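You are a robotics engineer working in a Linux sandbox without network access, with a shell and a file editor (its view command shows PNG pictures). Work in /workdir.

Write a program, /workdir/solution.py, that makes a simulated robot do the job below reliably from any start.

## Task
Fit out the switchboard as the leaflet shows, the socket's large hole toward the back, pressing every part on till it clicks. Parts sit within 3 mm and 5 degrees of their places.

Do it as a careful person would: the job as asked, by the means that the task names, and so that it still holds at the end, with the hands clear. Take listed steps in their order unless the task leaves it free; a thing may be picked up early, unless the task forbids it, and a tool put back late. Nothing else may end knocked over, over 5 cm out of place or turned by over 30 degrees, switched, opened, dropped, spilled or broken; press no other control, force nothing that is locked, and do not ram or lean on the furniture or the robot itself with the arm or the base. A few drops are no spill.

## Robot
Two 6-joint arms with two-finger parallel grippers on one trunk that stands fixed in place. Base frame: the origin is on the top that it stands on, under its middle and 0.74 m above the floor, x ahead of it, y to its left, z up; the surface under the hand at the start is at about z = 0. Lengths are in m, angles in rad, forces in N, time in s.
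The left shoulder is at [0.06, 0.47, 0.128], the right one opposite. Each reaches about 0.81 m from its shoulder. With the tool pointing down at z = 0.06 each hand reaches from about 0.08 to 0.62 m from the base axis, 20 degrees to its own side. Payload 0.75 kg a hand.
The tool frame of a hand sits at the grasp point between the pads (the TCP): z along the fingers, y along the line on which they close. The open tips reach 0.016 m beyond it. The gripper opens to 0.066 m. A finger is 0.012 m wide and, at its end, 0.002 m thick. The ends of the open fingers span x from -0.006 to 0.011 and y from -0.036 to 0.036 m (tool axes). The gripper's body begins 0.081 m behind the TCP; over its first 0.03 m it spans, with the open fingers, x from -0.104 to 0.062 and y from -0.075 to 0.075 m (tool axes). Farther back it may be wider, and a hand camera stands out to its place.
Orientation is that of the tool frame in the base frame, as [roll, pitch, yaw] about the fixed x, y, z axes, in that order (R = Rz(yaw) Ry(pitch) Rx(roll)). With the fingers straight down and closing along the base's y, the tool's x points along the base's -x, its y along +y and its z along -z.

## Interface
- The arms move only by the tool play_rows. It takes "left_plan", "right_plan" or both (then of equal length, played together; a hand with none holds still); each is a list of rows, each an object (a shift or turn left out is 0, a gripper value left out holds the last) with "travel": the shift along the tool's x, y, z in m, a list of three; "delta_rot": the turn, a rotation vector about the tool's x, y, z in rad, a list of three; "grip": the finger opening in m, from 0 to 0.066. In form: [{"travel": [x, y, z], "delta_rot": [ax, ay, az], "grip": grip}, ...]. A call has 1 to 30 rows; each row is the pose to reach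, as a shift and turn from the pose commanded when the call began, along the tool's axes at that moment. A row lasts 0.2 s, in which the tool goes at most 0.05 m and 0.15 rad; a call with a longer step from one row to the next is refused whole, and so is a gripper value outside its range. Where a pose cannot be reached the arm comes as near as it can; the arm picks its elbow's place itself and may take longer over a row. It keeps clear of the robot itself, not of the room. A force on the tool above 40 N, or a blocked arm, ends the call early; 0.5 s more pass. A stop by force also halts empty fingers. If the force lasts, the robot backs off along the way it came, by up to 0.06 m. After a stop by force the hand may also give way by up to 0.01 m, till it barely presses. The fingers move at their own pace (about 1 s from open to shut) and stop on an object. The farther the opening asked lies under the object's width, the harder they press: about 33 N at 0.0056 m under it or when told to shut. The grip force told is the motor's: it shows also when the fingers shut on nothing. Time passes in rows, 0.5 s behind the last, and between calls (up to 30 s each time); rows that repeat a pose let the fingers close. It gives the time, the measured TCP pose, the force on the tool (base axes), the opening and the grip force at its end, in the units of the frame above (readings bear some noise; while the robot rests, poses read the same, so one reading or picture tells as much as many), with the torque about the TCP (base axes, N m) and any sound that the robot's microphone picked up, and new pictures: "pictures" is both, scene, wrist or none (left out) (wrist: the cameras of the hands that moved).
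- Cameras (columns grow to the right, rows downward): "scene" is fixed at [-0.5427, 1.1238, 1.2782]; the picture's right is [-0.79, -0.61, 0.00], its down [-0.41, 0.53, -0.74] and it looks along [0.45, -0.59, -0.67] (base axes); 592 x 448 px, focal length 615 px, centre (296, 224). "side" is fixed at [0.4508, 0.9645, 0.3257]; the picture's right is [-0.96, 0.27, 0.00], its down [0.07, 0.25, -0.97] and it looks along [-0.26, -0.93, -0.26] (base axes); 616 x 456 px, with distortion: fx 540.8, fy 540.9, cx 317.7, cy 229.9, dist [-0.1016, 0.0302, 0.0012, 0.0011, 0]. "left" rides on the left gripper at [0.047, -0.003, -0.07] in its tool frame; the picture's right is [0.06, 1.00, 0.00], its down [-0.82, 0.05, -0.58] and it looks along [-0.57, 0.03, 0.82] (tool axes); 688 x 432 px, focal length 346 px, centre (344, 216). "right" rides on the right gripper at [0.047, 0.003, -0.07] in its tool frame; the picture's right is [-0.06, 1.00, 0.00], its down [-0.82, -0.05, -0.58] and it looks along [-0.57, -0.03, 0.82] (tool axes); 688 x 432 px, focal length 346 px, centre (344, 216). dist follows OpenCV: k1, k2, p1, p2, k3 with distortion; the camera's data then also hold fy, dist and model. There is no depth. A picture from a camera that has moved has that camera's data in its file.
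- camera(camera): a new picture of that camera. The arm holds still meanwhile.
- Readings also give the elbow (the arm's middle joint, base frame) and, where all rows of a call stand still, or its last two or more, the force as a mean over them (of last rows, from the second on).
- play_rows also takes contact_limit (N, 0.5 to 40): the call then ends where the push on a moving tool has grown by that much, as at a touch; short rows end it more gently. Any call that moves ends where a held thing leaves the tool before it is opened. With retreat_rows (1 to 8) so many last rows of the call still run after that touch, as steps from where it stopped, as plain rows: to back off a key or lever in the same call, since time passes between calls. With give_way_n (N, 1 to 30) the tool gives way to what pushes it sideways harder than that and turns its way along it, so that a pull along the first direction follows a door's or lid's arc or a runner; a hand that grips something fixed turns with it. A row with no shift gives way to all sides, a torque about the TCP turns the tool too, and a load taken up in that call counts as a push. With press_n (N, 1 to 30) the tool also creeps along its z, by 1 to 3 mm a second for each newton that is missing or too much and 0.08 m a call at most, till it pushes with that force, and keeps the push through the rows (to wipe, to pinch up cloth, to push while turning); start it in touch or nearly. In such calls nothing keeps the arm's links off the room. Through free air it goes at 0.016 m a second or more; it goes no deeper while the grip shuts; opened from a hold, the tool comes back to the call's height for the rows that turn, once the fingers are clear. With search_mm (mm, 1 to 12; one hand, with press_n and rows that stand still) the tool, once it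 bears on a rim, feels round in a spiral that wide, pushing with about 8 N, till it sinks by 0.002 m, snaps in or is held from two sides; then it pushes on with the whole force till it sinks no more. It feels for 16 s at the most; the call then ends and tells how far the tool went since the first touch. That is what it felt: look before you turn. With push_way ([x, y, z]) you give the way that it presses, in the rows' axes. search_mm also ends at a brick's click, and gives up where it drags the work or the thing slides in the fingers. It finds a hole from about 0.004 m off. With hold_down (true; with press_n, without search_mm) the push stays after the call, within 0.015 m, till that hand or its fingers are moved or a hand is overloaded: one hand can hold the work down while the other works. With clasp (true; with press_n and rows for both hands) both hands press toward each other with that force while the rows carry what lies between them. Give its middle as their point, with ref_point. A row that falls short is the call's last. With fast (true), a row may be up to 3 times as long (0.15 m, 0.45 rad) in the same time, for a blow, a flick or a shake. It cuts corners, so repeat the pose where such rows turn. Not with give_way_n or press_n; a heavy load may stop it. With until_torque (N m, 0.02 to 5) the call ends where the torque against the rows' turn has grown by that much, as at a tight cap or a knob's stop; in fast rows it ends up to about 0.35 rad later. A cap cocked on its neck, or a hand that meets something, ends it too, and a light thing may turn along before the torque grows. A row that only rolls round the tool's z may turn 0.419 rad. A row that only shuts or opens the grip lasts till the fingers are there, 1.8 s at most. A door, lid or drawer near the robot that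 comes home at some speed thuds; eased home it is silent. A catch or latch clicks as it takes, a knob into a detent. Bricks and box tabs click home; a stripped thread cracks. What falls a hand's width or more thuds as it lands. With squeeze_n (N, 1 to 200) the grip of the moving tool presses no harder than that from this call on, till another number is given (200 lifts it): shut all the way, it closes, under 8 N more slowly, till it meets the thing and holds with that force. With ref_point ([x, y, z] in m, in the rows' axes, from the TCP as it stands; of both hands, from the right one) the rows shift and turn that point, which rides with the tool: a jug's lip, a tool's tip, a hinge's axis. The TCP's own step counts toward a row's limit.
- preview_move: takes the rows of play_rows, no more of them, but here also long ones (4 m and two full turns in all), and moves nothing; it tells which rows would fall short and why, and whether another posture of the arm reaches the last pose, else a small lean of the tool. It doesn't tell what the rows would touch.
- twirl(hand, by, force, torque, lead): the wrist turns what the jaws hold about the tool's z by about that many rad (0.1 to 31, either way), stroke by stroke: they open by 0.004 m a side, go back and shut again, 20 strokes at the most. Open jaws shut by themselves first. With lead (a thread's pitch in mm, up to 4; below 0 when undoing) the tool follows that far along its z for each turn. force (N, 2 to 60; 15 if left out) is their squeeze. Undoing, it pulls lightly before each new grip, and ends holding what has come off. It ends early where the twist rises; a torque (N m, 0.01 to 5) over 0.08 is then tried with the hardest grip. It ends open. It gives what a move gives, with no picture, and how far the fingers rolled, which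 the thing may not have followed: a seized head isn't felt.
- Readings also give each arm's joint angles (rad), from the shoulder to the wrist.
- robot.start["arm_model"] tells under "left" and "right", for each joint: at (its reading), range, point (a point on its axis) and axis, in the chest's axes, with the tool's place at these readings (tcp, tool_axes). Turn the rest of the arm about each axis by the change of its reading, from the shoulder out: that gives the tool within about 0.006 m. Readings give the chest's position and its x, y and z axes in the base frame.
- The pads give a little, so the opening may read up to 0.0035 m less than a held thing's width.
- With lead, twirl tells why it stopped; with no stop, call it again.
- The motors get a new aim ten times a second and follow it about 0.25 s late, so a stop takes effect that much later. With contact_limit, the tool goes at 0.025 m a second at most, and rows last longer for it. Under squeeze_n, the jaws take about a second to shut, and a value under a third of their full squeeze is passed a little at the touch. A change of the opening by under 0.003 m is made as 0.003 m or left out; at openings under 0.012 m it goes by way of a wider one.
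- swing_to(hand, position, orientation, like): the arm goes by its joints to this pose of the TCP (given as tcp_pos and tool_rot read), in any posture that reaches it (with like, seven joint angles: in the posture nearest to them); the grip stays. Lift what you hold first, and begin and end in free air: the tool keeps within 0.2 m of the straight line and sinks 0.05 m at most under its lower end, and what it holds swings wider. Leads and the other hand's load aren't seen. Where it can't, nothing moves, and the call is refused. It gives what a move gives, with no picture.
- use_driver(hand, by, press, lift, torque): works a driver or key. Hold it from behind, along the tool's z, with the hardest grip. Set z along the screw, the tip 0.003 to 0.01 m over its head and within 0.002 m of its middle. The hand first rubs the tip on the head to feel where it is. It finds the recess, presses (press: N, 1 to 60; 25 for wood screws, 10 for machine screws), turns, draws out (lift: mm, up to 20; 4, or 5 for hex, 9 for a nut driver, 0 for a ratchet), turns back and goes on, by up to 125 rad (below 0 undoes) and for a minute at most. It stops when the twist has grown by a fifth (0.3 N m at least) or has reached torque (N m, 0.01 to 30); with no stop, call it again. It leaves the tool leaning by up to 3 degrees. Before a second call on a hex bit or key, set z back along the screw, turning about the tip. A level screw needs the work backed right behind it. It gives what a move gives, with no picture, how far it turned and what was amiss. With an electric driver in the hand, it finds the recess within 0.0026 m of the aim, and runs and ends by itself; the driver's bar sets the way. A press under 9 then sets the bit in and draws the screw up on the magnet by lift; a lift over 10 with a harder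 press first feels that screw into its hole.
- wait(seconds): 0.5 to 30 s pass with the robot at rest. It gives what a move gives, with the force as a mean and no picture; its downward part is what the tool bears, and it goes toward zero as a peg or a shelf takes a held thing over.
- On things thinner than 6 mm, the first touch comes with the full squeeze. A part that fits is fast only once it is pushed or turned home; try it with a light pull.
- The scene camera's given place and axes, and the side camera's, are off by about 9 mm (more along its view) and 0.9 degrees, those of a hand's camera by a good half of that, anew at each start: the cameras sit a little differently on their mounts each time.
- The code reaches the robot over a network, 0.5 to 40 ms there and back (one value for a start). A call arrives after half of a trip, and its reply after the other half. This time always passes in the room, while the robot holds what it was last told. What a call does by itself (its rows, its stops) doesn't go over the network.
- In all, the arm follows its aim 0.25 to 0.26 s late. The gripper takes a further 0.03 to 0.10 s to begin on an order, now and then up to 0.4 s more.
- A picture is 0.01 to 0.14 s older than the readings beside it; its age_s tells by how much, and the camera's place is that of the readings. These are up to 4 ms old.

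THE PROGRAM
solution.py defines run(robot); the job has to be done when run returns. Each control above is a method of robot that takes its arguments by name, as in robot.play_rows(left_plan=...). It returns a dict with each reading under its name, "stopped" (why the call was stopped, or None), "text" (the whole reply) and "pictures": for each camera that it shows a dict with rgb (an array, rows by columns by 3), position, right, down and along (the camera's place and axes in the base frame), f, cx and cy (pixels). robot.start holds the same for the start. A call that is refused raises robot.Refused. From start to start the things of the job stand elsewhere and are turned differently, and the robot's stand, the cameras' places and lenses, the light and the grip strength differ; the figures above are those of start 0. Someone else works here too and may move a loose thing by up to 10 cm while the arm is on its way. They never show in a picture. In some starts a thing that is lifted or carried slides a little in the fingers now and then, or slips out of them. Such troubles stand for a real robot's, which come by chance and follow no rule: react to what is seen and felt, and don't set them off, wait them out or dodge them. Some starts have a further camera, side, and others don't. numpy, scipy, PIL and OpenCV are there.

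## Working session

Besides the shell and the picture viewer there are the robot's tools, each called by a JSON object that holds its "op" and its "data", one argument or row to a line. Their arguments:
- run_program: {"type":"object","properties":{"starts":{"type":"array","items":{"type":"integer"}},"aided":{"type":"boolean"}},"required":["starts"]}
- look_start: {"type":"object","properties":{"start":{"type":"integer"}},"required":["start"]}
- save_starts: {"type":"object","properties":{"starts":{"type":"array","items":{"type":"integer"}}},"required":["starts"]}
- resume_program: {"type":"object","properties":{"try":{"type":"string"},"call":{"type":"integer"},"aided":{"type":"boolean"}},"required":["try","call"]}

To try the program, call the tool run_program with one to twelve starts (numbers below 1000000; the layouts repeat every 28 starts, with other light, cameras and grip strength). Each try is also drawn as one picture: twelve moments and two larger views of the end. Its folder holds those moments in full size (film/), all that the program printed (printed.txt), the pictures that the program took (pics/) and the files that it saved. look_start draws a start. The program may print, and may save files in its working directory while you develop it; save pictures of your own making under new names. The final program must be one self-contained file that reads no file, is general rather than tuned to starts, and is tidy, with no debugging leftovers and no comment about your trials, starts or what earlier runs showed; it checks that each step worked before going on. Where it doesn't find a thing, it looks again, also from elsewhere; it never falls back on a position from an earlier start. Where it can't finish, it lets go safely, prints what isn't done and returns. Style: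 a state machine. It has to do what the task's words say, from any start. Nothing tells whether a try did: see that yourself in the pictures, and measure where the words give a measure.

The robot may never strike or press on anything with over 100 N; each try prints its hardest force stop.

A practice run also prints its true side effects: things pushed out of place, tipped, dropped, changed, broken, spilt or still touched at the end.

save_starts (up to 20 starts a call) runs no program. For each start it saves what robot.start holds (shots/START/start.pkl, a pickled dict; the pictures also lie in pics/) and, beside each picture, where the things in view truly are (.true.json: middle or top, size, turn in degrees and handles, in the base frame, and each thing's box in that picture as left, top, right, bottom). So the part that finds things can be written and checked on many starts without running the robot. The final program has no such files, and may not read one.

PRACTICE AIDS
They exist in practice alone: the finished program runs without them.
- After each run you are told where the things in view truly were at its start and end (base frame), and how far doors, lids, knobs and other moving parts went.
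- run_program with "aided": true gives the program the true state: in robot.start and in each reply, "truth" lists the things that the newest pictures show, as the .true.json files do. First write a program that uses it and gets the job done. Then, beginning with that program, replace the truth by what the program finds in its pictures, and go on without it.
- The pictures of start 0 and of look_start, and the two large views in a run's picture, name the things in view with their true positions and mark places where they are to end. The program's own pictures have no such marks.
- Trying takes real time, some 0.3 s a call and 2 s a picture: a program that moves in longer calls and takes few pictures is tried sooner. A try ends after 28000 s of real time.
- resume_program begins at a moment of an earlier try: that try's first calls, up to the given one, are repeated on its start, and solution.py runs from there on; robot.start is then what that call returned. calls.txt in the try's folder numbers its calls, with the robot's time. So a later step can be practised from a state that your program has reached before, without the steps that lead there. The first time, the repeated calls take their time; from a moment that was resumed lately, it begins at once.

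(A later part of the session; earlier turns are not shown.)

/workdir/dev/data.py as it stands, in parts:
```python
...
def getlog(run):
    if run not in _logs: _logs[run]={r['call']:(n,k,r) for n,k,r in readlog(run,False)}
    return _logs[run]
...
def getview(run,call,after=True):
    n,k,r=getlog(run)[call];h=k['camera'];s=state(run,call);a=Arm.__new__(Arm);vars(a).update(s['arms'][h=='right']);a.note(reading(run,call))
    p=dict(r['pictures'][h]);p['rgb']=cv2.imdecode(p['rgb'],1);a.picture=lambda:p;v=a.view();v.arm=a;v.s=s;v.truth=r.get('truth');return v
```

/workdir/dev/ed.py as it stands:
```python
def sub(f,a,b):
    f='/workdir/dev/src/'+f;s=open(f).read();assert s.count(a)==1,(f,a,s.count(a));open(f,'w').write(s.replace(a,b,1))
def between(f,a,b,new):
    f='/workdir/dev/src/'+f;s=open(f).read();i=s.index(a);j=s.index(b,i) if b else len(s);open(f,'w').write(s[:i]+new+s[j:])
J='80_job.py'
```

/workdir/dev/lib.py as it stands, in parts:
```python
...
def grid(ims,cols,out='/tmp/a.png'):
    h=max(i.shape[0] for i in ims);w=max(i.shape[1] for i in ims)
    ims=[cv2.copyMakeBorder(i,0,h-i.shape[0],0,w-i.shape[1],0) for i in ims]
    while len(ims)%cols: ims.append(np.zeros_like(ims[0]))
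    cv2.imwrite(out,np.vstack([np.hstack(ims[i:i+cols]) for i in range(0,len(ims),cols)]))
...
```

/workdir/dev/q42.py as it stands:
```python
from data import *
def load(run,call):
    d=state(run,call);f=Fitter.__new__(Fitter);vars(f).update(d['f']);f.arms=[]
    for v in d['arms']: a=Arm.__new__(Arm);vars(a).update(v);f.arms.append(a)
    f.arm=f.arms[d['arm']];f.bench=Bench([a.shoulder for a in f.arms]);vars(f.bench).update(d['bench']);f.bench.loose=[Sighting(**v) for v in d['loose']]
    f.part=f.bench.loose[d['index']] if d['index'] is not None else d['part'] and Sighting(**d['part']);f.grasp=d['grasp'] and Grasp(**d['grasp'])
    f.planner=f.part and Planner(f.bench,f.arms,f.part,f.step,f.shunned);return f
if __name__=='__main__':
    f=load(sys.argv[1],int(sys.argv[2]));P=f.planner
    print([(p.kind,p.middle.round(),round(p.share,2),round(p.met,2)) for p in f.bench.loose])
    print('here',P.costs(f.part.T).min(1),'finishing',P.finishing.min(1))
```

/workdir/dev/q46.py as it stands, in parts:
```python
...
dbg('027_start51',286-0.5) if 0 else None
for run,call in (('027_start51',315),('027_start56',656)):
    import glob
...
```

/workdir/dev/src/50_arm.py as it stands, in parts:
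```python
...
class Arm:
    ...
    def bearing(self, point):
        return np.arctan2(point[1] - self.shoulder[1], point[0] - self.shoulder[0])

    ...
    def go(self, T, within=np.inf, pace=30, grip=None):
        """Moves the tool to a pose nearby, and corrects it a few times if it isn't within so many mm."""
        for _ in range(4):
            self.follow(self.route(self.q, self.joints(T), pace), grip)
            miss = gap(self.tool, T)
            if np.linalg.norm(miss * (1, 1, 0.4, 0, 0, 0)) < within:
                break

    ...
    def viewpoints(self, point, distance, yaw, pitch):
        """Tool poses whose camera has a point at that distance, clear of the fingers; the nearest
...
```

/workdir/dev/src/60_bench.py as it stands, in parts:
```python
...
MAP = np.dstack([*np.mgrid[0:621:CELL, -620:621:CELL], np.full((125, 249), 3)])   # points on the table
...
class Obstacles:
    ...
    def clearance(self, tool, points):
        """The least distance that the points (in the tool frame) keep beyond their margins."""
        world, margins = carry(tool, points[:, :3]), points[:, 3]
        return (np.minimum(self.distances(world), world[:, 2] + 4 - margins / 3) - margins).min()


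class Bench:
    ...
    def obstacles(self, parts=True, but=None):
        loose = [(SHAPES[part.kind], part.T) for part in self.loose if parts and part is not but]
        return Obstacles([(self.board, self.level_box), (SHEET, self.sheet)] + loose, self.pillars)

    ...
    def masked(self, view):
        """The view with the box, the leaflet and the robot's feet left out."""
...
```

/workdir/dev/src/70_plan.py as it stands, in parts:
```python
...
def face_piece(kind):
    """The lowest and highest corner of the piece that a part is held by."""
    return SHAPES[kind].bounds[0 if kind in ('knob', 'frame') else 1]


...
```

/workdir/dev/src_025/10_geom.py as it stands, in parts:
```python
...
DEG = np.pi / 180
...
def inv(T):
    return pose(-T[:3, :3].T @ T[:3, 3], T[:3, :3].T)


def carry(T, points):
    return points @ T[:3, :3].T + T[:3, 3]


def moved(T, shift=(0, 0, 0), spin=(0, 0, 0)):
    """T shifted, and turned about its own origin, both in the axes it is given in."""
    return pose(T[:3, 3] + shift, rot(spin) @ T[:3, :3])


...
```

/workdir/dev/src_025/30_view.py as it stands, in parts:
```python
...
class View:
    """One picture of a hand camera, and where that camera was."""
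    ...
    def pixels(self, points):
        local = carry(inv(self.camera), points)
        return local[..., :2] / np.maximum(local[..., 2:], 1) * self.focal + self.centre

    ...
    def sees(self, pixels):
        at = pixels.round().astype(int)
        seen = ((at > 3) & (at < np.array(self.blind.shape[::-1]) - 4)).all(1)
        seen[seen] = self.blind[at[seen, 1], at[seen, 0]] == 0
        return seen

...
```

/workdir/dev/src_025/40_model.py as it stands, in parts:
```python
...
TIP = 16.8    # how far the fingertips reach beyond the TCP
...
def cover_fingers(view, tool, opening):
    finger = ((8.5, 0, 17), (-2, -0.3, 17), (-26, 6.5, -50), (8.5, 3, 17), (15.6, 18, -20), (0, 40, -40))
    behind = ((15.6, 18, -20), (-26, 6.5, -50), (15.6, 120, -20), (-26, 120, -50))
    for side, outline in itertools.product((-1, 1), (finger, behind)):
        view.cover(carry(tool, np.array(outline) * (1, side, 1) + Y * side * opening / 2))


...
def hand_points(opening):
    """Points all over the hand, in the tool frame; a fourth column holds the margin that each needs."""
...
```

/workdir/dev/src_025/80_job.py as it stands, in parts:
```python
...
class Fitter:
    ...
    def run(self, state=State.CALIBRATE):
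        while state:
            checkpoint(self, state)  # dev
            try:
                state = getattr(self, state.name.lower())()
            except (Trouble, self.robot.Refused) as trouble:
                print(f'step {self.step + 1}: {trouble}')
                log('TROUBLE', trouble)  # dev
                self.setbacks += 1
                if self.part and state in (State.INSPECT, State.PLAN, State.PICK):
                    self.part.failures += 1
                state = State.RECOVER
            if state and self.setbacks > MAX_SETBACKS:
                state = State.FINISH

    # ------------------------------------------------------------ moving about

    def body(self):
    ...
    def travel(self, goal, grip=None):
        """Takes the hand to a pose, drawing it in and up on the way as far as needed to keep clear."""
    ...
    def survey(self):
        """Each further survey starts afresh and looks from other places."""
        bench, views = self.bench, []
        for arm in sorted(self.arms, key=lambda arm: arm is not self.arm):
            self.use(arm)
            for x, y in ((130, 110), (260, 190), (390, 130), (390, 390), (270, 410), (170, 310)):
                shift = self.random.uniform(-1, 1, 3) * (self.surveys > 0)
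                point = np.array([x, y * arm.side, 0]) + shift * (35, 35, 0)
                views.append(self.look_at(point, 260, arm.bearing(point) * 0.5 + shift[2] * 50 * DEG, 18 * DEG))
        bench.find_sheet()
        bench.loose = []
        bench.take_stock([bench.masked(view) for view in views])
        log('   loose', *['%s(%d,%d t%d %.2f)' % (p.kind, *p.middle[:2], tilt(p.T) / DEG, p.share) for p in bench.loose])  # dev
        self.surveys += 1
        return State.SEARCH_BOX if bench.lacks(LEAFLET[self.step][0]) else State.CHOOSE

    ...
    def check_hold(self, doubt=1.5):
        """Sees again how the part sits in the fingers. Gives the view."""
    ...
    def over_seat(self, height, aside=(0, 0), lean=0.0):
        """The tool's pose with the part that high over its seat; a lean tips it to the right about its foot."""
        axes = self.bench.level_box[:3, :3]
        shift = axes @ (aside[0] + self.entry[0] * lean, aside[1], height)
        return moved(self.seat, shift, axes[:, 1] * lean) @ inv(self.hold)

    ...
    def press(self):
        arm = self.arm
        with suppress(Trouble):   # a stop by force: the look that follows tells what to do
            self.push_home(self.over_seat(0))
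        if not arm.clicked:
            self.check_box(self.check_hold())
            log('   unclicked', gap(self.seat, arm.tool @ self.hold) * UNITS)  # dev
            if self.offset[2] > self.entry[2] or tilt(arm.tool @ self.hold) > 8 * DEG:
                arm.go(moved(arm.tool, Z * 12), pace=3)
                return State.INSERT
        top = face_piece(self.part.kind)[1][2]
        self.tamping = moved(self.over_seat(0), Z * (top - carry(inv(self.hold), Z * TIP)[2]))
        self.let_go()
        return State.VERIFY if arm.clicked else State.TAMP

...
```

View /tmp/a.png

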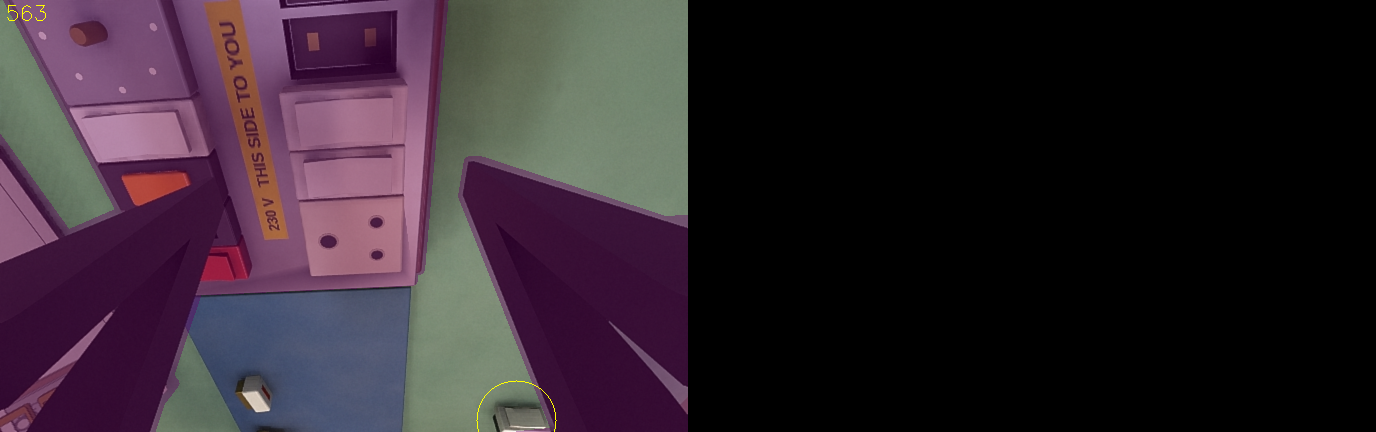

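```bash
cd /workdir/dev; cat > q50.py <<'E'
from q42 import *
def cover(vs):
    P=MAP.reshape(-1,3)*(1,1,0)+(0,0,12);n=np.zeros(len(P))
    for v in vs:
        ok=np.all([v.sees(v.pixels(P+d)) for d in ((18,0,0),(-18,0,0),(0,18,0),(0,-18,0))],0)&(np.linalg.norm(P-v.camera[:3,3],axis=1)<420);n+=ok
    return n.reshape(MAP.shape[:2])
def show(n,txt=''):
    im=np.array([(0,0,0),(0,0,255),(0,200,255),(0,200,0)],np.uint8)[np.minimum(n,3).astype(int)][::-1,::-1];im=cv2.resize(im,None,fx=3,fy=3,interpolation=0)
    for x in range(0,620,100): cv2.line(im,(0,int((620-x)/5*3)),(999,int((620-x)/5*3)),(128,128,128))
    for y in range(-600,620,100): cv2.line(im,(int((620-y)/5*3),0),(int((620-y)/5*3),999),(128,128,128))
    cv2.putText(im,txt,(5,20),0,.6,(255,255,255));return im
if __name__=='__main__':
  ims=[]
  for run,a,b in (('027_start56',44,70),('027_start56',562,592),('027_start56',599,626),('027_start44',612,640)):
    L=getlog(run);bench=load(run,b+1).bench
    vs=[bench.masked(getview(run,c)) for c in range(a,b+1) if L[c][0]=='camera'];ims.append(show(cover(vs),'%d views'%len(vs)))
  grid(ims,2)
E
python3 q50.py
```

```text
(no output)
```

View /tmp/a.png

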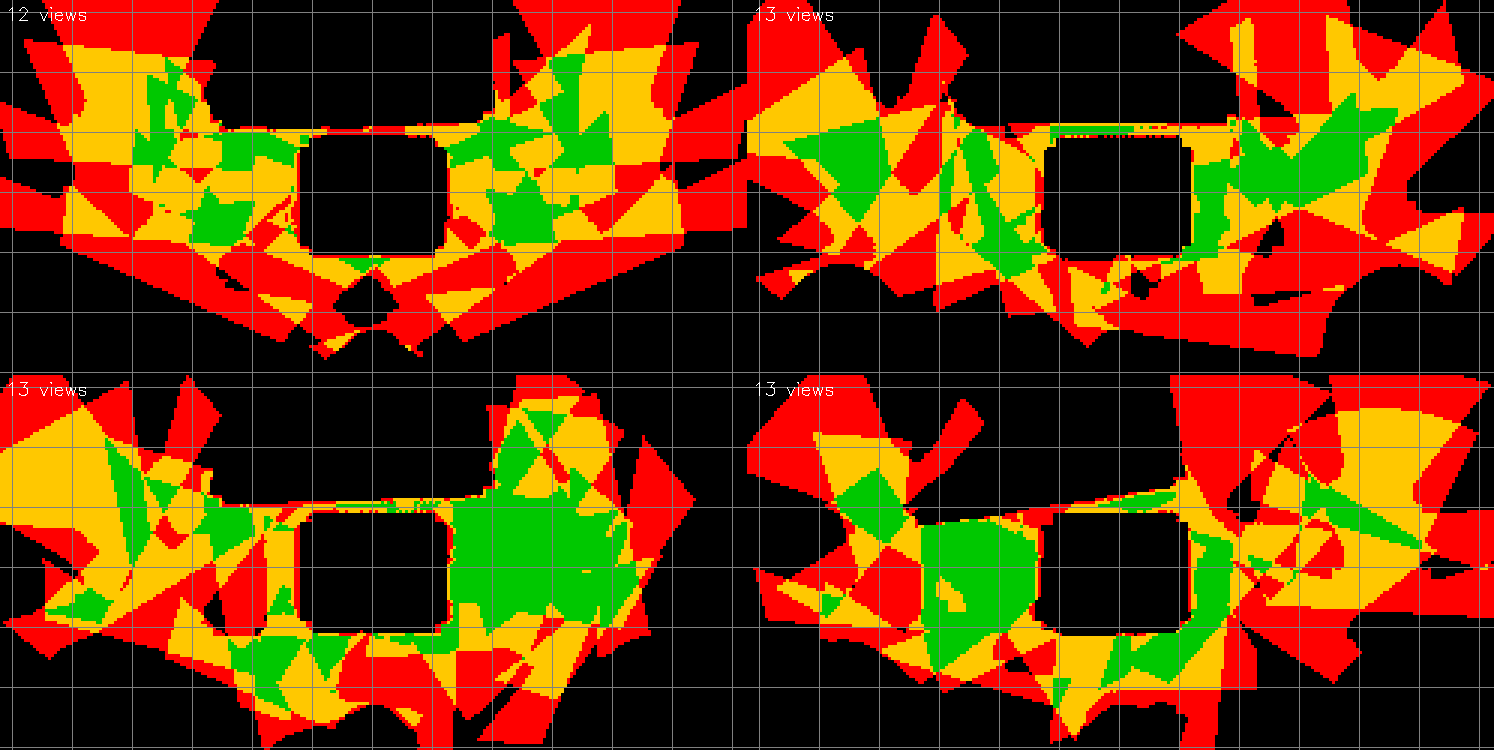

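```bash
cd /workdir/dev; cat > q51.py <<'E'
from q50 import *
f=load('027_start56',71);bench=f.bench;bench.loose=[];rng=np.random.default_rng(1)
pic=dict(rgb=np.zeros((432,688,3)),f=345.9,cx=344,cy=216)
def survey(points,rnd):
    vs=[]
    for arm in f.arms:
        for x,y in points:
            shift=rng.uniform(-1,1,3)*rnd;point=np.array([x,y*arm.side,0])+shift*(35,35,0)
            for T in arm.viewpoints(point,260,arm.bearing(point)*.5+shift[2]*50*DEG,18*DEG):
                if bench.obstacles().clearance(T,hand_points(66))>12: break
            v=View(pic,T@arm.mount,arm.cast);cover_fingers(v,T,66);vs.append(bench.masked(v))
    return cover(vs)
A=((130,110),(260,190),(390,130),(390,390),(270,410),(170,310))
B=((130,110),(260,190),(390,130),(390,390),(270,410),(170,310),(80,260))
C=((110,40),(170,180),(260,190),(390,130),(390,390),(270,410),(170,330),(80,270))
grid([show(survey(P,r),n) for n,P in (('A',A),('B',B),('C',C)) for r in (0,1)],2)
E
python3 q51.py
```

```text
(no output)
```

View /tmp/a.png

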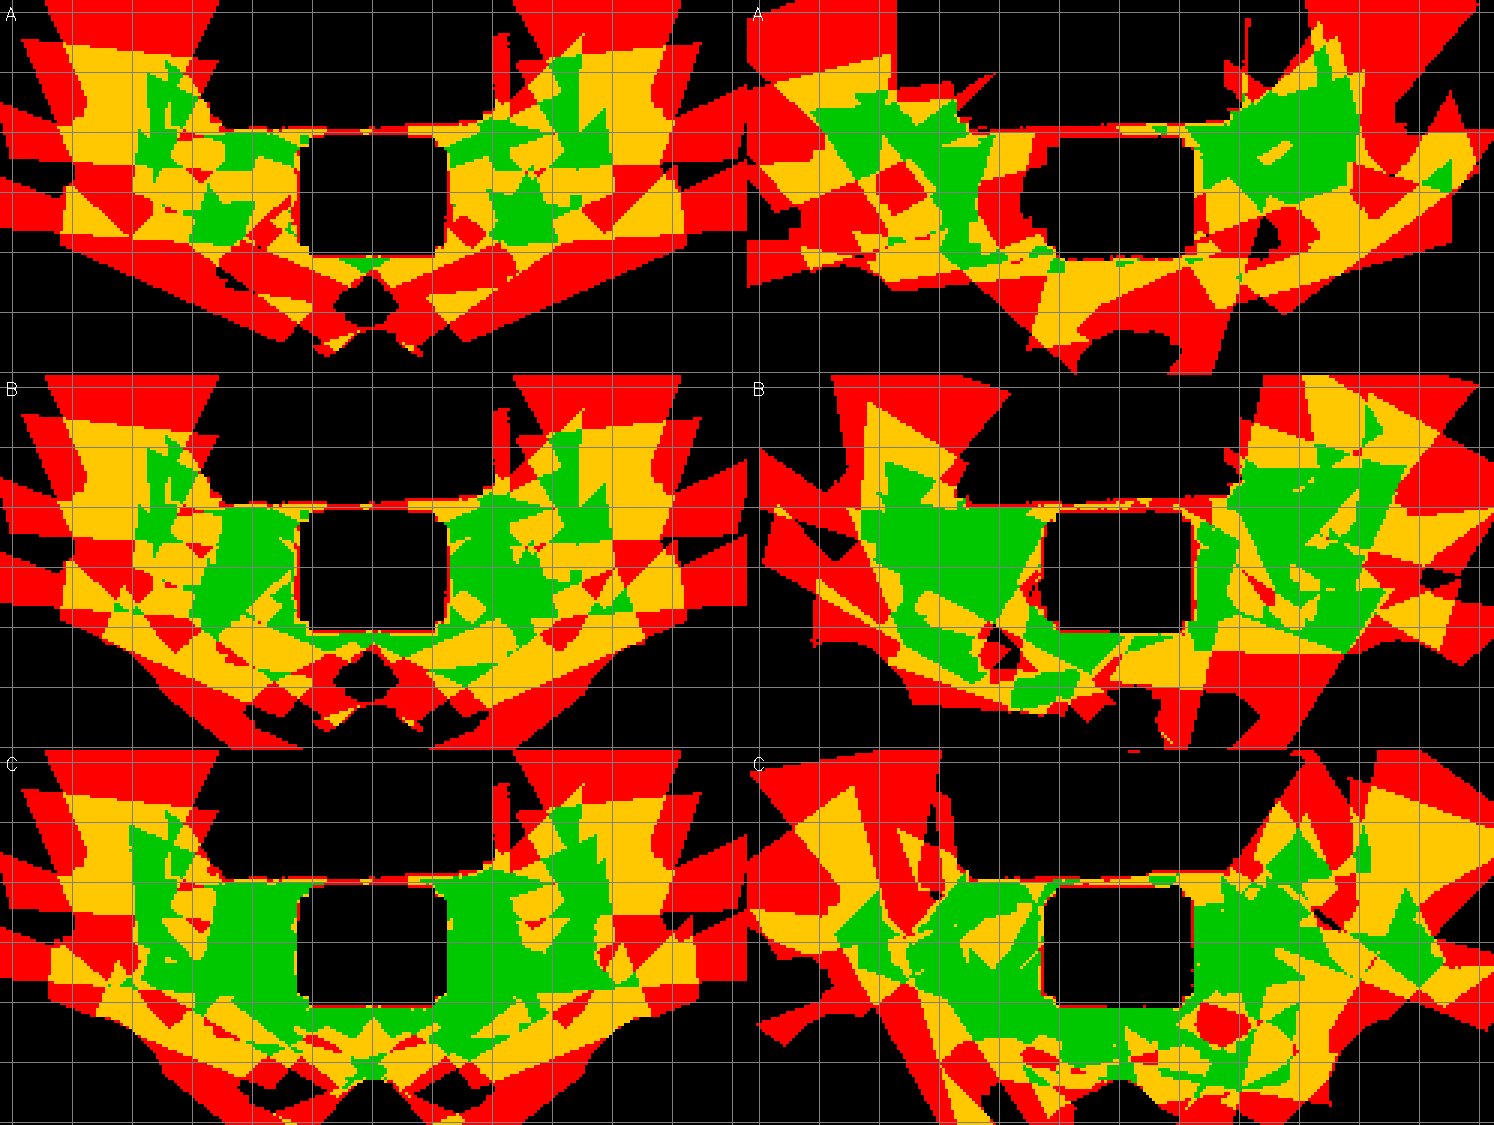

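```bash
cd /workdir/dev; python3 - <<'E'
from ed import *
sub(J,"((130, 110), (260, 190), (390, 130), (390, 390), (270, 410), (170, 310))","((110, 40), (170, 180), (260, 190), (390, 130), (390, 390), (270, 410), (170, 330), (80, 270))")
sub(J,"""        self.setbacks += 1
        self.travel(moved(self.goal @ inv(self.hold), Z * 45))
        self.check_hold()
        tool = self.goal @ inv(self.hold)
        arm.go(moved(tool, Z * 8))
        arm.go(moved(tool, -Z * 2), pace=3)
""","""        self.setbacks += 1
        self.shunned.append((arm.name, self.goal @ inv(self.hold)))
        self.travel(moved(self.goal @ inv(self.hold), Z * 45))
        self.check_hold()
        tool = self.goal @ inv(self.hold)
        arm.go(moved(tool, Z * 8))
        arm.go(moved(tool, -Z * 2), pace=3)
        self.shunned.pop()
""")
E
grep -n "" ../runs/027_start60/notes.txt | awk -F'[][]' '$2>960 && $2<1075' | grep -v "moves\|near" | cut -c1-200 | sed -n 1,90p
```

```text
755:[961]    at grasp [-0.3 -0.2  0.1 -0.2  0.2 -0.2] 66.0
756:[962]    width 56.9 58.0
757:[963] == CARRY 12 frame right t=1747 wall=2255
758:[964]    hold [-0.9 -0.1 -0.2  0.2 -0.1 -0.2] 0.93 | true frame [-3.7  0.5  1. ] t0 y-90
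759:[964] == ALIGN 12 frame right t=0 wall=2257
760:[967]    FORCED DROP frame 0.0 [ 365.4 -140.8  113.7] tilt 0
761:[967] TROUBLE dropped
762:[967] == RECOVER 12 frame right t=1756 wall=2267
763:[969]    LOST at [ 365.4 -140.8  113.7]
764:[969] == SEARCH 12 frame right t=1759 wall=2269
765:[977]    loose frame(368,403 t4 0.53) frame(362,-137 t3 0.45)
766:[977] == CHOOSE 12 frame right t=0 wall=2288
767:[977] == INSPECT 12 frame right t=0 wall=2288
768:[980]    examine frame t25 154722 0.67; frame t28 155260 0.64; frame t6 543413 0.94; frame t0 396338 0.68;
769:[980]    close frame [ 363.4 -137.6    7.9] tilt 6 share 0.52 met 0.94 | true frame [-2.4  1.6  1.1] t5 y173
770:[980] == PLAN 12 frame right t=0 wall=2295
771:[980]    plan cost 11.8 (here 6.9, direct 11.8)
772:[981] == PICK 12 frame right t=1784 wall=2297
773:[983]    second look [-0.9  0.2 -0.   1.6  0.7 -0.1] 0.97
774:[986]    at grasp [ 0.7  0.6 -1.7 -0.1  0.1  0.1] 64.0
775:[987]    width 56.9 58.0
776:[988] == CARRY 12 frame right t=1797 wall=2310
777:[989]    hold [ 0.3 -0.1 -0.5  0.   0.3  0.1] 0.91 | true frame [-1.7  2.3  1.6] t5 y173
778:[989] == ALIGN 12 frame right t=0 wall=2312
779:[992]    hold [-0.1 -0.   0.   0.1  0.   0. ] 0.95 | true frame [-2.4  0.3  0.8] t0 y90
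780:[992]    box [-0.1  0.8 -0.1  0.4 -0.3  0.1] 0.86
781:[992] == INSERT 12 frame right t=0 wall=2323
782:[994]    hold [-0.1 -0.   0.   0.   0.   0. ] 0.93 | true frame [-2.3 -0.2  1.3] t0 y90
783:[994]    box [-0.2 -0.4 -0.3  0.1  0.  -0.3] 0.80
785:[997]    peck [ 0.5 -0.3] [-1.  -0.3  5.8] from [-1.1 -1.3 10.3 -0.3  0.2 -0.2] [0.6 2.6 2.9]
786:[997] == PRESS 12 frame right t=1811 wall=2335
787:[998]    push 0 [-0.3  1.   0.7 -0.1 -0.   0.3] [-1.4 -0.5  4.3]
788:[999]    push 0 [-0.   1.4  0.6  0.1 -0.1  0.3] [-0.4 -1.9  7.6]
789:[1000]    push 4 [-0.   1.5  0.5  0.1 -0.1  0.3] [-0.8 -1.4 10.3]
790:[1001]    push 8 [ 0.1  1.5  0.5  0.1 -0.1  0.3] [-0.6 -0.9 13.1]
791:[1002]    push 12 [ 0.1  1.5  0.5  0.1 -0.1  0.3] [ 0.2  0.4 17. ]
792:[1003]    push 16 [ 0.1  1.5  0.4  0.1 -0.1  0.3] [ 1.   1.3 21.1]
793:[1004]    push 20 [ 0.1  1.5  0.4  0.1 -0.1  0.3] [-1.1 -1.1 21.1]
794:[1005]    push 24 [ 0.1  1.5  0.4  0.1 -0.1  0.3] [-0.6  0.5 25.9]
795:[1006]    push 28 [ 0.1  1.5  0.3  0.2 -0.2  0.3] [ 3.2  3.6 31.8]
796:[1008]    hold [ 0.1 -0.1  0.1  0.   0.   0. ] 0.89 | true frame [-2.8 -0.1  1. ] t0 y90
797:[1008]    box [-0.5  0.3 -0.8  0.2  0.6  0.1] 0.85
798:[1008]    unclicked [ 0.5  1.2  2.7  0.  -0.3  0.2]
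799:[1011] == TAMP 12 frame right t=1825 wall=2362
800:[1015]    push 0 [-1.1  0.8  4.5  0.2  0.1 -0.4] [-0.4 -2.3  8.2]
801:[1016]    push 4 [-1.1  0.9  4.4  0.4 -0.  -0.5] [-0.7 -1.  14.5]
802:[1017]    push 8 [-1.2  0.9  4.3  0.3 -0.1 -0.5] [-1.9 -2.9 14.8]
803:[1019] == VERIFY 12 frame right t=1835 wall=2377
804:[1021]    box [ 0.9 -0.8  0.3  0.1 -0.5  0.2] 0.89
805:[1021]    seated [ 0.1  0.8 -0.1  0.1 -0.2  0. ] 0.97 | true frame [-3.2  1.7  0.8] t0 y90
806:[1021] == TAMP 12 frame right t=0 wall=2379
807:[1025]    push 0 [ 0.1  0.7  4.4  0.  -0.1 -0.1] [ 0.4 -0.8 11.4]
808:[1026]    push 4 [ 0.2  0.7  4.3  0.2 -0.1 -0.1] [-0.9 -3.5 15.2]
809:[1027]    push 8 [ 0.2  0.6  4.3  0.4 -0.  -0.1] [-2.  -2.9 15.5]
810:[1029] == VERIFY 12 frame right t=1846 wall=2393
811:[1031]    box [ 0.1  0.6  0.1  0.1 -0.5 -0.1] 0.89
812:[1031]    seated [ 0.   0.4  0.3  0.  -0.2 -0. ] 0.97 | true frame [-3.3  1.2  1.1] t0 y90
813:[1031] == TAMP 12 frame right t=0 wall=2395
814:[1035]    push 0 [ 0.3  0.2  4.4  0.3 -0.2  0.1] [-1.5 -3.7 12.1]
815:[1036]    push 4 [ 0.3  0.1  4.4  0.3 -0.2  0.1] [-6.  -6.7 11.5]
816:[1037]    push 8 [ 0.3  0.2  4.3  0.3 -0.1  0.1] [-2.8 -4.7 14. ]
817:[1039] == VERIFY 12 frame right t=1857 wall=2409
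818:[1041]    box [-0.1 -0.1  0.2  0.2 -0.5 -0.1] 0.89
819:[1041]    seated [ 0.   0.4  0.2  0.  -0.3 -0.1] 0.97 | true frame [-3.1  1.4  1. ] t0 y90
820:[1041] == CHOOSE 12 frame right t=0 wall=2411
821:[1041] == INSPECT 13 frame right t=0 wall=2411
822:[1045]    examine frame t24 160029 0.58; frame t12 275131 0.80; frame t5 485508 0.89;
823:[1045]    close frame [361.7 409.7   8.3] tilt 5 share 0.57 met 0.89 | true frame [-3.7  1.3  0.7] t4 y102
824:[1045] == PLAN 13 frame left t=0 wall=2421
825:[1045]    plan cost 3.7 (here 0.9, direct 3.7)
826:[1046] == PICK 13 frame left t=1870 wall=2422
827:[1048]    second look [-0.2 -0.3  0.7 -0.4 -0.9 -0.1] 0.80
828:[1051]    at grasp [ 0.5 -0.1 -0.1  0.1 -0.  -0.1] 66.0
829:[1052]    width 56.9 58.0
830:[1055]    FORCED DROP frame 0.0 [363.2 407.9  74.4] tilt 4
831:[1055] == CARRY 13 frame left t=1884 wall=2436
832:[1055] TROUBLE the frame has left the fingers
833:[1055] == RECOVER 13 frame left t=1884 wall=2436
834:[1057]    LOST at [363.2 407.9  74.4]
835:[1057] == SEARCH 13 frame left t=1887 wall=2438
836:[1065]    loose frame(368,408 t3 0.47)
837:[1065] == CHOOSE 13 frame left t=0 wall=2455
838:[1065] == INSPECT 13 frame left t=0 wall=2455
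839:[1068]    examine frame t26 152398 0.52; frame t24 155777 0.59; frame t13 269658 0.71; frame t1 519104 0.83;
840:[1068]    close frame [368.5 413.4   4.7] tilt 1 share 0.59 met 0.83 | true frame [-3.5 -0.4  4.3] t5 y105
841:[1068] == PLAN 13 frame left t=0 wall=2461
842:[1068]    plan cost 3.9 (here 1.1, direct 3.9)
843:[1069] == PICK 13 frame left t=1911 wall=2462
844:[1071]    second look [-0.6 -2.   4.3 -1.5  2.2  0. ] 0.80
845:[1074]    at grasp [ 0.6  0.6 -0.9 -0.   0.1 -0. ] 66.0
```

```bash
cd /workdir/dev; grep -c "== TAMP" ../runs/02[4-7]_*/notes.txt | grep -v ":0"; grep -l "not heard" ../runs/02[3-7]_*/printed.txt; for r in $(grep -l "== TAMP" ../runs/02[4-6]_*/notes.txt); do echo $r; grep -A7 "== TAMP" $r | grep "TAMP\|push\|heard" | cut -c1-110 | head -12; done
```

```text
../runs/024_start13/notes.txt:1
../runs/024_start19/notes.txt:1
../runs/024_start21/notes.txt:1
../runs/026_start45/notes.txt:1
../runs/026_start46/notes.txt:1
../runs/026_start48/notes.txt:1
../runs/027_start60/notes.txt:3
../runs/027_start60/printed.txt
../runs/024_start13/notes.txt
[599] == TAMP 12 frame right t=1027 wall=1201
[603]    push 0 [ 0.2  1.2  1.1 -0.1  0.1 -0.1] [-2.3 -5.2  9. ]
[604]    push 4 [ 0.1  1.2  1.  -0.1  0.1 -0.1] [-0.3 -0.3 13.3]
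[605]    push 8 [ 0.1  1.1  1.  -0.  -0.1 -0.1] [-2.3 -3.3 15.2]
[606]    push 12 [ 0.1  1.1  0.9 -0.  -0.1 -0.1] [ 0.8  0.8 20.1]
[607]    push 16 [ 0.1  1.1  0.8  0.1 -0.1 -0. ] [ 0.9  1.  23.8]
[608]    heard snap
[608]    push 20 [-0.1  0.7 -0.2  0.1 -0.1 -0. ] [-1.2 -1.2 23.1]
../runs/024_start19/notes.txt
[583] == TAMP 12 frame right t=992 wall=1215
[587]    push 0 [ 0.2  0.8  2.   0.2 -0.1  0.4] [-4.1 -6.   7.1]
[588]    push 4 [ 0.2  0.7  1.9  0.2 -0.1  0.4] [-4.  -8.2  9.9]
[589]    push 8 [ 0.3  0.7  1.9  0.2 -0.   0.4] [-4.  -9.7 12.7]
[590]    push 12 [ 0.3  0.6  1.9  0.2 -0.   0.4] [-1.5 -2.9 17.6]
[591]    push 16 [ 0.2  0.5  1.7  0.2 -0.   0.4] [-0.2  1.2 20.9]
[592]    heard snap
[592]    push 20 [ 0.1 -0.1  0.9  0.1  0.1  0.3] [ 0.4 -1.1 24.5]
../runs/024_start21/notes.txt
[754] == TAMP 12 frame right t=1316 wall=1588
[758]    push 0 [ 0.1 -1.2  1.5 -0.1  0.  -0.2] [-3.9 -6.9  9.4]
[759]    push 4 [ 0.1 -1.2  1.5  0.1 -0.1 -0.1] [-2.5 -2.5 12.8]
[760]    push 8 [-0.  -1.3  1.4  0.2 -0.1 -0.1] [ 1.9  3.3 16.4]
[761]    push 12 [-0.  -1.3  1.3  0.2 -0.1 -0.1] [-3.4 -6.7 17. ]
[762]    push 16 [-0.  -1.3  1.2  0.2 -0.1 -0.1] [-0.5 -1.  20.6]
[763]    heard snap
[763]    push 20 [-0.  -1.7  0.3  0.1 -0.1 -0.1] [ 2.4  2.8 26.1]
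../runs/026_start45/notes.txt
[876] == TAMP 12 frame right t=1474 wall=1682
[880]    push 0 [-0.1  0.1  1.9  0.2 -0.1 -0. ] [ 1.5  2.8 12.8]
[881]    push 4 [-0.1  0.1  1.8  0.2 -0.1 -0. ] [-0.2  1.4 12.5]
[882]    push 8 [-0.2  0.   1.8  0.3 -0.1 -0. ] [-2.2 -5.  11.2]
[883]    push 12 [-0.3  0.   1.7  0.4 -0.2 -0.1] [-1.2 -3.5 15.8]
[884]    push 16 [-0.3  0.   1.6  0.4 -0.1 -0. ] [-2.4 -4.8 17.8]
[885]    push 20 [-0.5  0.   1.7  0.4 -0.1 -0. ] [-2.8 -4.8 19.6]
[886]    heard snap
../runs/026_start46/notes.txt
[214] == TAMP 2 neon left t=367 wall=450
[218]    heard snap
[218]    push 0 [-0.5 -0.   0.6 -0.   0.1 -0.1] [ 1.2 -1.7 11.9]
../runs/026_start48/notes.txt
[133] == TAMP 0 main left t=266 wall=323
[140]    push 0 [ 0.   0.1  5.2 -0.4 -0.1 -0.1] [-0.9  2.6  9.2]
[141]    push 4 [ 0.   0.2  5.1 -0.4 -0.1 -0.1] [-3.3  5.5 10.5]
[142]    push 8 [ 0.3  0.4  4.4 -0.3  0.  -0. ] [-3.2  5.4 16.2]
[143]    heard snap
[143]    push 12 [ 0.5  1.2  0.6 -0.   0.1  0. ] [-1.   0.6 16.2]
```

```bash
cd /workdir/dev; python3 - <<'E'
from ed import *
sub(J,"""        top = face_piece(self.part.kind)[1][2]
        self.tamping = moved(self.over_seat(0), Z * (top - carry(inv(self.hold), Z * TIP)[2]))
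""","""        tips = carry(inv(self.hold), hand_points(round(self.width))[:, :3])[:, 2].min()
        self.tamping = moved(self.over_seat(0), Z * (face_piece(self.part.kind)[1][2] - tips))
""")
E
grep -B14 "== TAMP" ../runs/024_start13/notes.txt ../runs/024_start19/notes.txt -h | cut -c1-110; grep -h -A4 "== PLAN 12" ../runs/02[45]_*/notes.txt | grep "plan cost" | tr '\n' ';' | cut -c1-1200;  grep "loose\|close\|TROUB\|FORCED\|LOST\|nothing\|strays\|second" ../runs/027_start61/notes.txt | awk -F'[][]' '$2>150' | cut -c1-200 | head -50
```

```text
[585]    peck [ 0.5 -0.3] [ 0.  -0.1  4.1] from [ 0.4 -0.8 13.   0.   0.  -0.1] [0.6 1.1 3.7]
[585] == PRESS 12 frame right t=1013 wall=1173
[586]    push 0 [ 0.3  0.1  0.5  0.2  0.1 -0. ] [0.4 1.1 5.9]
[587]    push 0 [ 0.3  0.2  0.4  0.2  0.1 -0. ] [-0.5 -1.3  6.9]
[588]    push 4 [0.4 0.2 0.2 0.2 0.  0.1] [-2.4 -2.7 11.2]
[589]    push 8 [ 0.3  0.3  0.1  0.1 -0.   0.1] [-1.3 -1.3 15.2]
[590]    push 12 [ 0.3  0.4  0.   0.2 -0.   0.1] [ 1.1  3.  19.5]
[591]    push 16 [ 0.4  0.6 -0.1  0.2 -0.   0.1] [-2.4 -3.2 19.7]
[592]    push 20 [ 0.1  0.5 -0.5  0.2 -0.   0.1] [-1.7 -1.5 21.8]
[593]    push 24 [ 0.1  0.5 -0.5  0.2 -0.   0.1] [-1.7 -1.9 23.7]
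[594]    push 28 [ 0.1  0.5 -0.5  0.2 -0.   0.1] [-2.4 -4.2 25.6]
[596]    hold [ 0.  -0.1 -0.   0.1  0.   0.2] 0.86 | true frame [-0.2  0.7  0.5] t0 y90
[596]    box [ 0.1 -0.5  0.5  0.1 -0.1  0.1] 0.79
[596]    unclicked [ 0.1  1.  -0.5  0.2 -0.   0. ]
[599] == TAMP 12 frame right t=1027 wall=1201
--
[569]    peck [ 0.5 -0.3] [0.7 0.1 5.6] from [ 0.3  0.  14.8  0.2 -0.1 -0. ] [1.3 0.8 2.3]
[569] == PRESS 12 frame right t=979 wall=1187
[570]    push 0 [ 0.2 -0.8  1.4  0.1 -0.1 -0.1] [0.6 1.1 2.5]
[571]    push 0 [ 0.2 -0.8  1.1  0.1 -0.1 -0.1] [0.7 1.2 7.2]
[572]    push 4 [ 0.3 -0.6  0.8  0.2 -0.1  0. ] [-0.8 -1.9  9.5]
[573]    push 8 [ 0.3 -0.6  0.8  0.3 -0.   0. ] [ 0.3 -0.5 14.3]
[574]    push 12 [ 0.3 -0.7  0.8  0.3 -0.   0. ] [ 1.8  2.9 18.9]
[575]    push 16 [ 0.3 -0.7  0.9  0.4 -0.   0. ] [ 1.2  1.1 22.1]
[576]    push 20 [ 0.3 -0.8  0.8  0.3  0.2  0. ] [ 3.1  3.9 25.1]
[577]    push 24 [ 0.4 -0.8  0.8  0.4  0.1  0. ] [ 1.4  1.7 29. ]
[578]    push 28 [ 0.4 -0.9  0.8  0.5  0.2  0. ] [ 2.9  5.  34. ]
[580]    hold [ 0.4 -0.1 -0.4 -0.  -0.2  0.1] 0.81 | true frame [-10.1   1.6   0. ] t0 y-90
[580]    box [ 0.1  0.4  1.3  0.3  1.3 -0.2] 0.86
[580]    unclicked [ 0.2 -0.2  1.1  0.3  0.2  0.2]
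[583] == TAMP 12 frame right t=992 wall=1215
[593]    plan cost 4.4 (here 1.4, direct 4.4);[614]    plan cost 4.9 (here 1.9, direct 4.9);[577]    plan cost 4.9 (here 1.6, direct 4.9);[576]    plan cost 3.7 (here 0.6, direct 3.7);[545]    plan cost 3.8 (here 0.7, direct 3.8);[583]    plan cost 3.9 (here 0.7, direct 3.9);[578]    plan cost 4.1 (here 1.0, direct 4.1);[688]    plan cost 3.8 (here 0.6, direct 3.8);[561]    plan cost 5.1 (here 1.9, direct 5.1);[531]    plan cost 3.5 (here 0.7, direct 3.5);[580]    plan cost 4.0 (here 0.9, direct 4.0);
[157]    FORCED DROP base 0.0 [330.6 -20.  101.6] tilt 6
[157] TROUBLE dropped
[159]    LOST at [330.6 -20.  101.6]
[167]    loose frame(358,296 t0 0.56) frame(348,-390 t4 0.56) socket(260,269 t5 0.74) regulator(145,-295 t4 0.80) switch(259,-140 t4 0.67) switch(355,154 t7 0.90) switch(405,-159 t68 0.79) neon(259,19
[169]    strays []
[171]    strays []
[173]    strays (350,-23,55 t179 0.44 0.75 23148) (349,-23,55 t179 0.44 0.72 22136) (350,-23,54 t179 0.44 0.71 21915) (349,-23,55 t179 0.44 0.71 21885) | true base [-4.   3.1 -6.1] t84 y180
[176]    nothing ('base', np.float64(0.6108888640470372))
[176] TROUBLE the base is not where it was seen
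[206]    loose socket(259,268 t11 0.66) frame(348,-389 t4 0.38) regulator(143,-295 t4 0.79) frame(357,294 t0 0.31) switch(259,-141 t0 0.70) bell(253,-190 t4 0.66) switch(352,154 t11 0.83) switch(249,4
[208]    strays (355,-23,51 t0 0.46 0.69 22851) | true base [-9.5  3.2 -2.3] t84 y180
[210]    strays (350,-21,56 t22 0.42 0.76 25308) (350,-21,56 t22 0.42 0.76 25289) (350,-21,56 t22 0.42 0.76 25277) (350,-21,56 t22 0.42 0.76 25274) | true base [-4.6  1.3 -7.4] t84 y180
[212]    strays (350,-21,56 t22 0.42 0.76 25308) (350,-21,56 t22 0.42 0.76 25289) (350,-21,56 t22 0.42 0.76 25277) (350,-21,56 t22 0.42 0.76 25274) | true base [-4.6  1.3 -7.4] t84 y180
[217]    nothing ('base', np.float64(0.5281530282686304))
[217] TROUBLE the base is not where it was seen
[247]    loose frame(358,295 t0 0.57) frame(347,-390 t4 0.47) regulator(145,-293 t8 0.70) socket(259,268 t8 0.57) switch(255,-136 t16 0.68) neon(258,198 t7 0.70) switch(402,-159 t80 0.79) switch(354,1
[249]    strays (352,-22,47 t83 0.51 0.70 45794) (352,-22,47 t83 0.51 0.70 45794) (352,-22,47 t83 0.51 0.70 45784) (352,-22,47 t83 0.51 0.70 45778) | true base [-6.8  2.3  1.4] t84 y180
[251]    strays (352,-22,47 t83 0.51 0.70 45794) (352,-22,47 t83 0.51 0.70 45794) (352,-22,47 t83 0.51 0.70 45784) (352,-22,47 t83 0.51 0.70 45778) | true base [-6.8  2.3  1.4] t84 y180
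[253]    strays (352,-22,47 t83 0.51 0.70 45794) (352,-22,47 t83 0.51 0.70 45794) (352,-22,47 t83 0.51 0.70 45784) (352,-22,47 t83 0.51 0.70 45778) | true base [-6.8  2.3  1.4] t84 y180
[259]    close base [346.6 -35.5  48.3] tilt 149 share 0.29 met 0.57 | true base [-0.6 15.5  0.7] t84 y180
[259] TROUBLE no grip on the base leads to its place
[264]    close base [331.8 -40.3  57.6] tilt 83 share 0.24 met 0.64 | true base [14.2 20.3 -8.6] t84 y180
[270]    second look [ 0.1 -0.  -0.8 -2.6 -4.7  1. ] 0.23
[270] TROUBLE the base does not lie as it seemed to
[278]    close base [332.4 -36.3  56.4] tilt 170 share 0.22 met 0.64 | true base [13.6 16.3 -7.4] t84 y180
[281]    second look [-1.1  3.   1.9  2.2  0.5  1.1] 0.47
[281] TROUBLE the base does not lie as it seemed to
[286]    close base [347.  -35.   48.6] tilt 84 share 0.32 met 0.54 | true base [-1.  15.   0.4] t84 y180
[289]    second look [-0.9 -0.3 -0.4 -0.6  0.3  1.7] 0.50
[295] TROUBLE the fingers do not get down beside the base
[300]    close switch [ 256.7 -137.2   19.3] tilt 0 share 0.88 met 1.00 | true switch [-3.7  0.2  0.7] t0 y-90
[300] TROUBLE from near by, that is the switch
[305]    close switch [ 403.6 -159.5   14.3] tilt 91 share 0.82 met 0.93 | true switch [-3.6  1.5  0.7] t92 y32
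[305] TROUBLE from near by, that is the switch
[311]    close switch [354.1 154.6  20.6] tilt 0 share 0.85 met 0.99 | true switch [-6.1  0.4 -0.6] t0 y-90
[311] TROUBLE from near by, that is the switch
[316]    close switch [249.8 412.8  12.7] tilt 75 share 0.76 met 0.90 | true switch [-6.8  1.2  1.3] t78 y90
[316] TROUBLE from near by, that is the switch
[321]    close carrier [258.9 153.2  17.8] tilt 0 share 0.74 met 0.99 | true carrier [-5.9 -0.2 -0.8] t0 y-90
[321] TROUBLE from near by, that is the carrier
[351]    loose frame(357,296 t0 0.56) frame(347,-389 t3 0.47) socket(259,267 t5 0.75) regulator(145,-294 t5 0.79) neon(258,199 t4 0.69) switch(356,152 t4 0.71) switch(404,-159 t80 0.77) switch(255,-13
[354]    strays []
[356]    strays []
[358]    strays (350,-24,48 t83 0.45 0.89 37557) (350,-24,48 t83 0.45 0.87 37254) (350,-24,48 t83 0.45 0.87 37216) (350,-24,48 t83 0.45 0.87 37038) | true base [-6.1  1.2 -0.6] t85 y180
[361]    close base [333.  -33.   49.9] tilt 148 share 0.23 met 0.50 | true base [11.  10.  -1.9] t85 y180
[361] TROUBLE no grip on the base leads to its place
```

```bash
cd /workdir/dev; cat > q52.py <<'E'
from q42 import *
import re
rows=[]
for d in sorted(glob.glob('/workdir/runs/02[4-7]_*')):
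    t=open(d+'/notes.txt').read()
    for m in re.finditer(r'\[(\d+)\] == PRESS (1[23]) frame (\w+).*?\n(.*?)\] == (\w+)',t,re.S):
        s=pickle.load(open(d+'/states/%s_PRESS.pkl'%m.group(1),'rb'));H=s['f']['hold']
        tips=carry(inv(H),hand_points(57)[:,:3])[:,2].min();fs=re.findall(r'push (\d+) ',m.group(4))
        T=inv(H);rows.append((round(tips,1),m.group(2),m.group(3)[0],'lean %.0f'%(np.arccos(-T[2,2])/DEG),'x%.0f'%carry(T,Z*TIP)[0],fs[-1] if fs else '-',m.group(5)))
for r in sorted(rows): print(*r,end=' | ')
E
python3 q52.py
```

```text
0.1 12 r lean 15 x2 28 TAMP | 0.5 12 r lean 0 x-1 28 TAMP | 0.9 12 r lean 0 x2 28 TAMP | 1.1 12 r lean 0 x3 20 VERIFY | 1.3 12 r lean 0 x0 28 TAMP | 1.3 12 r lean 4 x3 20 TAMP | 1.3 13 l lean 0 x-1 20 VERIFY | 1.3 13 l lean 1 x1 28 VERIFY | 1.4 12 r lean 0 x1 20 VERIFY | 1.4 12 r lean 1 x-1 16 VERIFY | 1.4 13 l lean 0 x0 28 VERIFY | 1.5 12 r lean 0 x-0 24 VERIFY | 1.5 13 l lean 0 x-0 20 VERIFY | 1.6 12 r lean 0 x0 20 VERIFY | 1.6 12 r lean 0 x3 8 INSERT | 1.6 13 l lean 0 x-2 24 VERIFY | 1.7 12 r lean 0 x2 24 VERIFY | 1.7 12 r lean 0 x2 24 VERIFY | 1.7 13 l lean 0 x-1 20 VERIFY | 1.7 13 l lean 1 x-2 24 VERIFY | 1.7 13 l lean 1 x1 24 VERIFY | 1.7 13 l lean 8 x0 28 VERIFY | 1.8 12 r lean 0 x2 20 VERIFY | 1.8 13 l lean 0 x-1 20 VERIFY | 1.8 13 l lean 0 x-1 24 VERIFY | 1.9 12 r lean 0 x0 24 VERIFY | 1.9 12 r lean 1 x4 20 VERIFY | 1.9 13 l lean 0 x1 20 VERIFY | 1.9 13 l lean 0 x1 20 VERIFY | 1.9 13 l lean 2 x-0 24 VERIFY | 2.0 12 r lean 0 x-0 24 VERIFY | 2.0 13 l lean 0 x-1 24 VERIFY | 2.0 13 l lean 0 x-1 28 VERIFY | 2.0 13 l lean 0 x2 28 VERIFY | 2.0 13 l lean 7 x-1 16 VERIFY | 2.1 12 r lean 0 x-2 20 VERIFY | 2.1 12 r lean 0 x1 24 VERIFY | 2.1 12 r lean 0 x3 24 VERIFY | 2.2 12 r lean 0 x0 24 VERIFY | 2.2 13 l lean 0 x-1 24 VERIFY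 | 2.2 13 l lean 1 x-2 24 VERIFY | 2.3 12 r lean 0 x3 20 VERIFY | 2.3 13 l lean 0 x-1 24 VERIFY | 2.4 12 r lean 0 x1 24 VERIFY | 2.4 13 l lean 0 x-1 24 VERIFY | 2.5 13 l lean 0 x-1 20 VERIFY | 2.5 13 l lean 0 x-1 24 VERIFY | 2.7 12 r lean 0 x2 24 VERIFY | 2.7 13 l lean 0 x1 20 VERIFY | 2.8 12 r lean 0 x-1 20 VERIFY | 2.8 12 r lean 0 x1 24 VERIFY | 2.8 13 l lean 0 x-1 20 VERIFY | 2.9 12 r lean 4 x2 24 VERIFY | 2.9 13 l lean 0 x2 20 VERIFY | 3.0 13 l lean 1 x-0 24 VERIFY | 3.2 12 r lean 0 x2 8 INSERT | 3.3 13 l lean 0 x-2 20 VERIFY | 3.4 12 r lean 0 x2 20 VERIFY | 3.4 12 r lean 0 x2 24 VERIFY | 3.6 12 r lean 0 x0 20 VERIFY | 4.9 12 r lean 0 x1 24 VERIFY | 5.3 12 r lean 0 x1 24 VERIFY | 9.0 13 l lean 1 x-2 24 VERIFY | 
```

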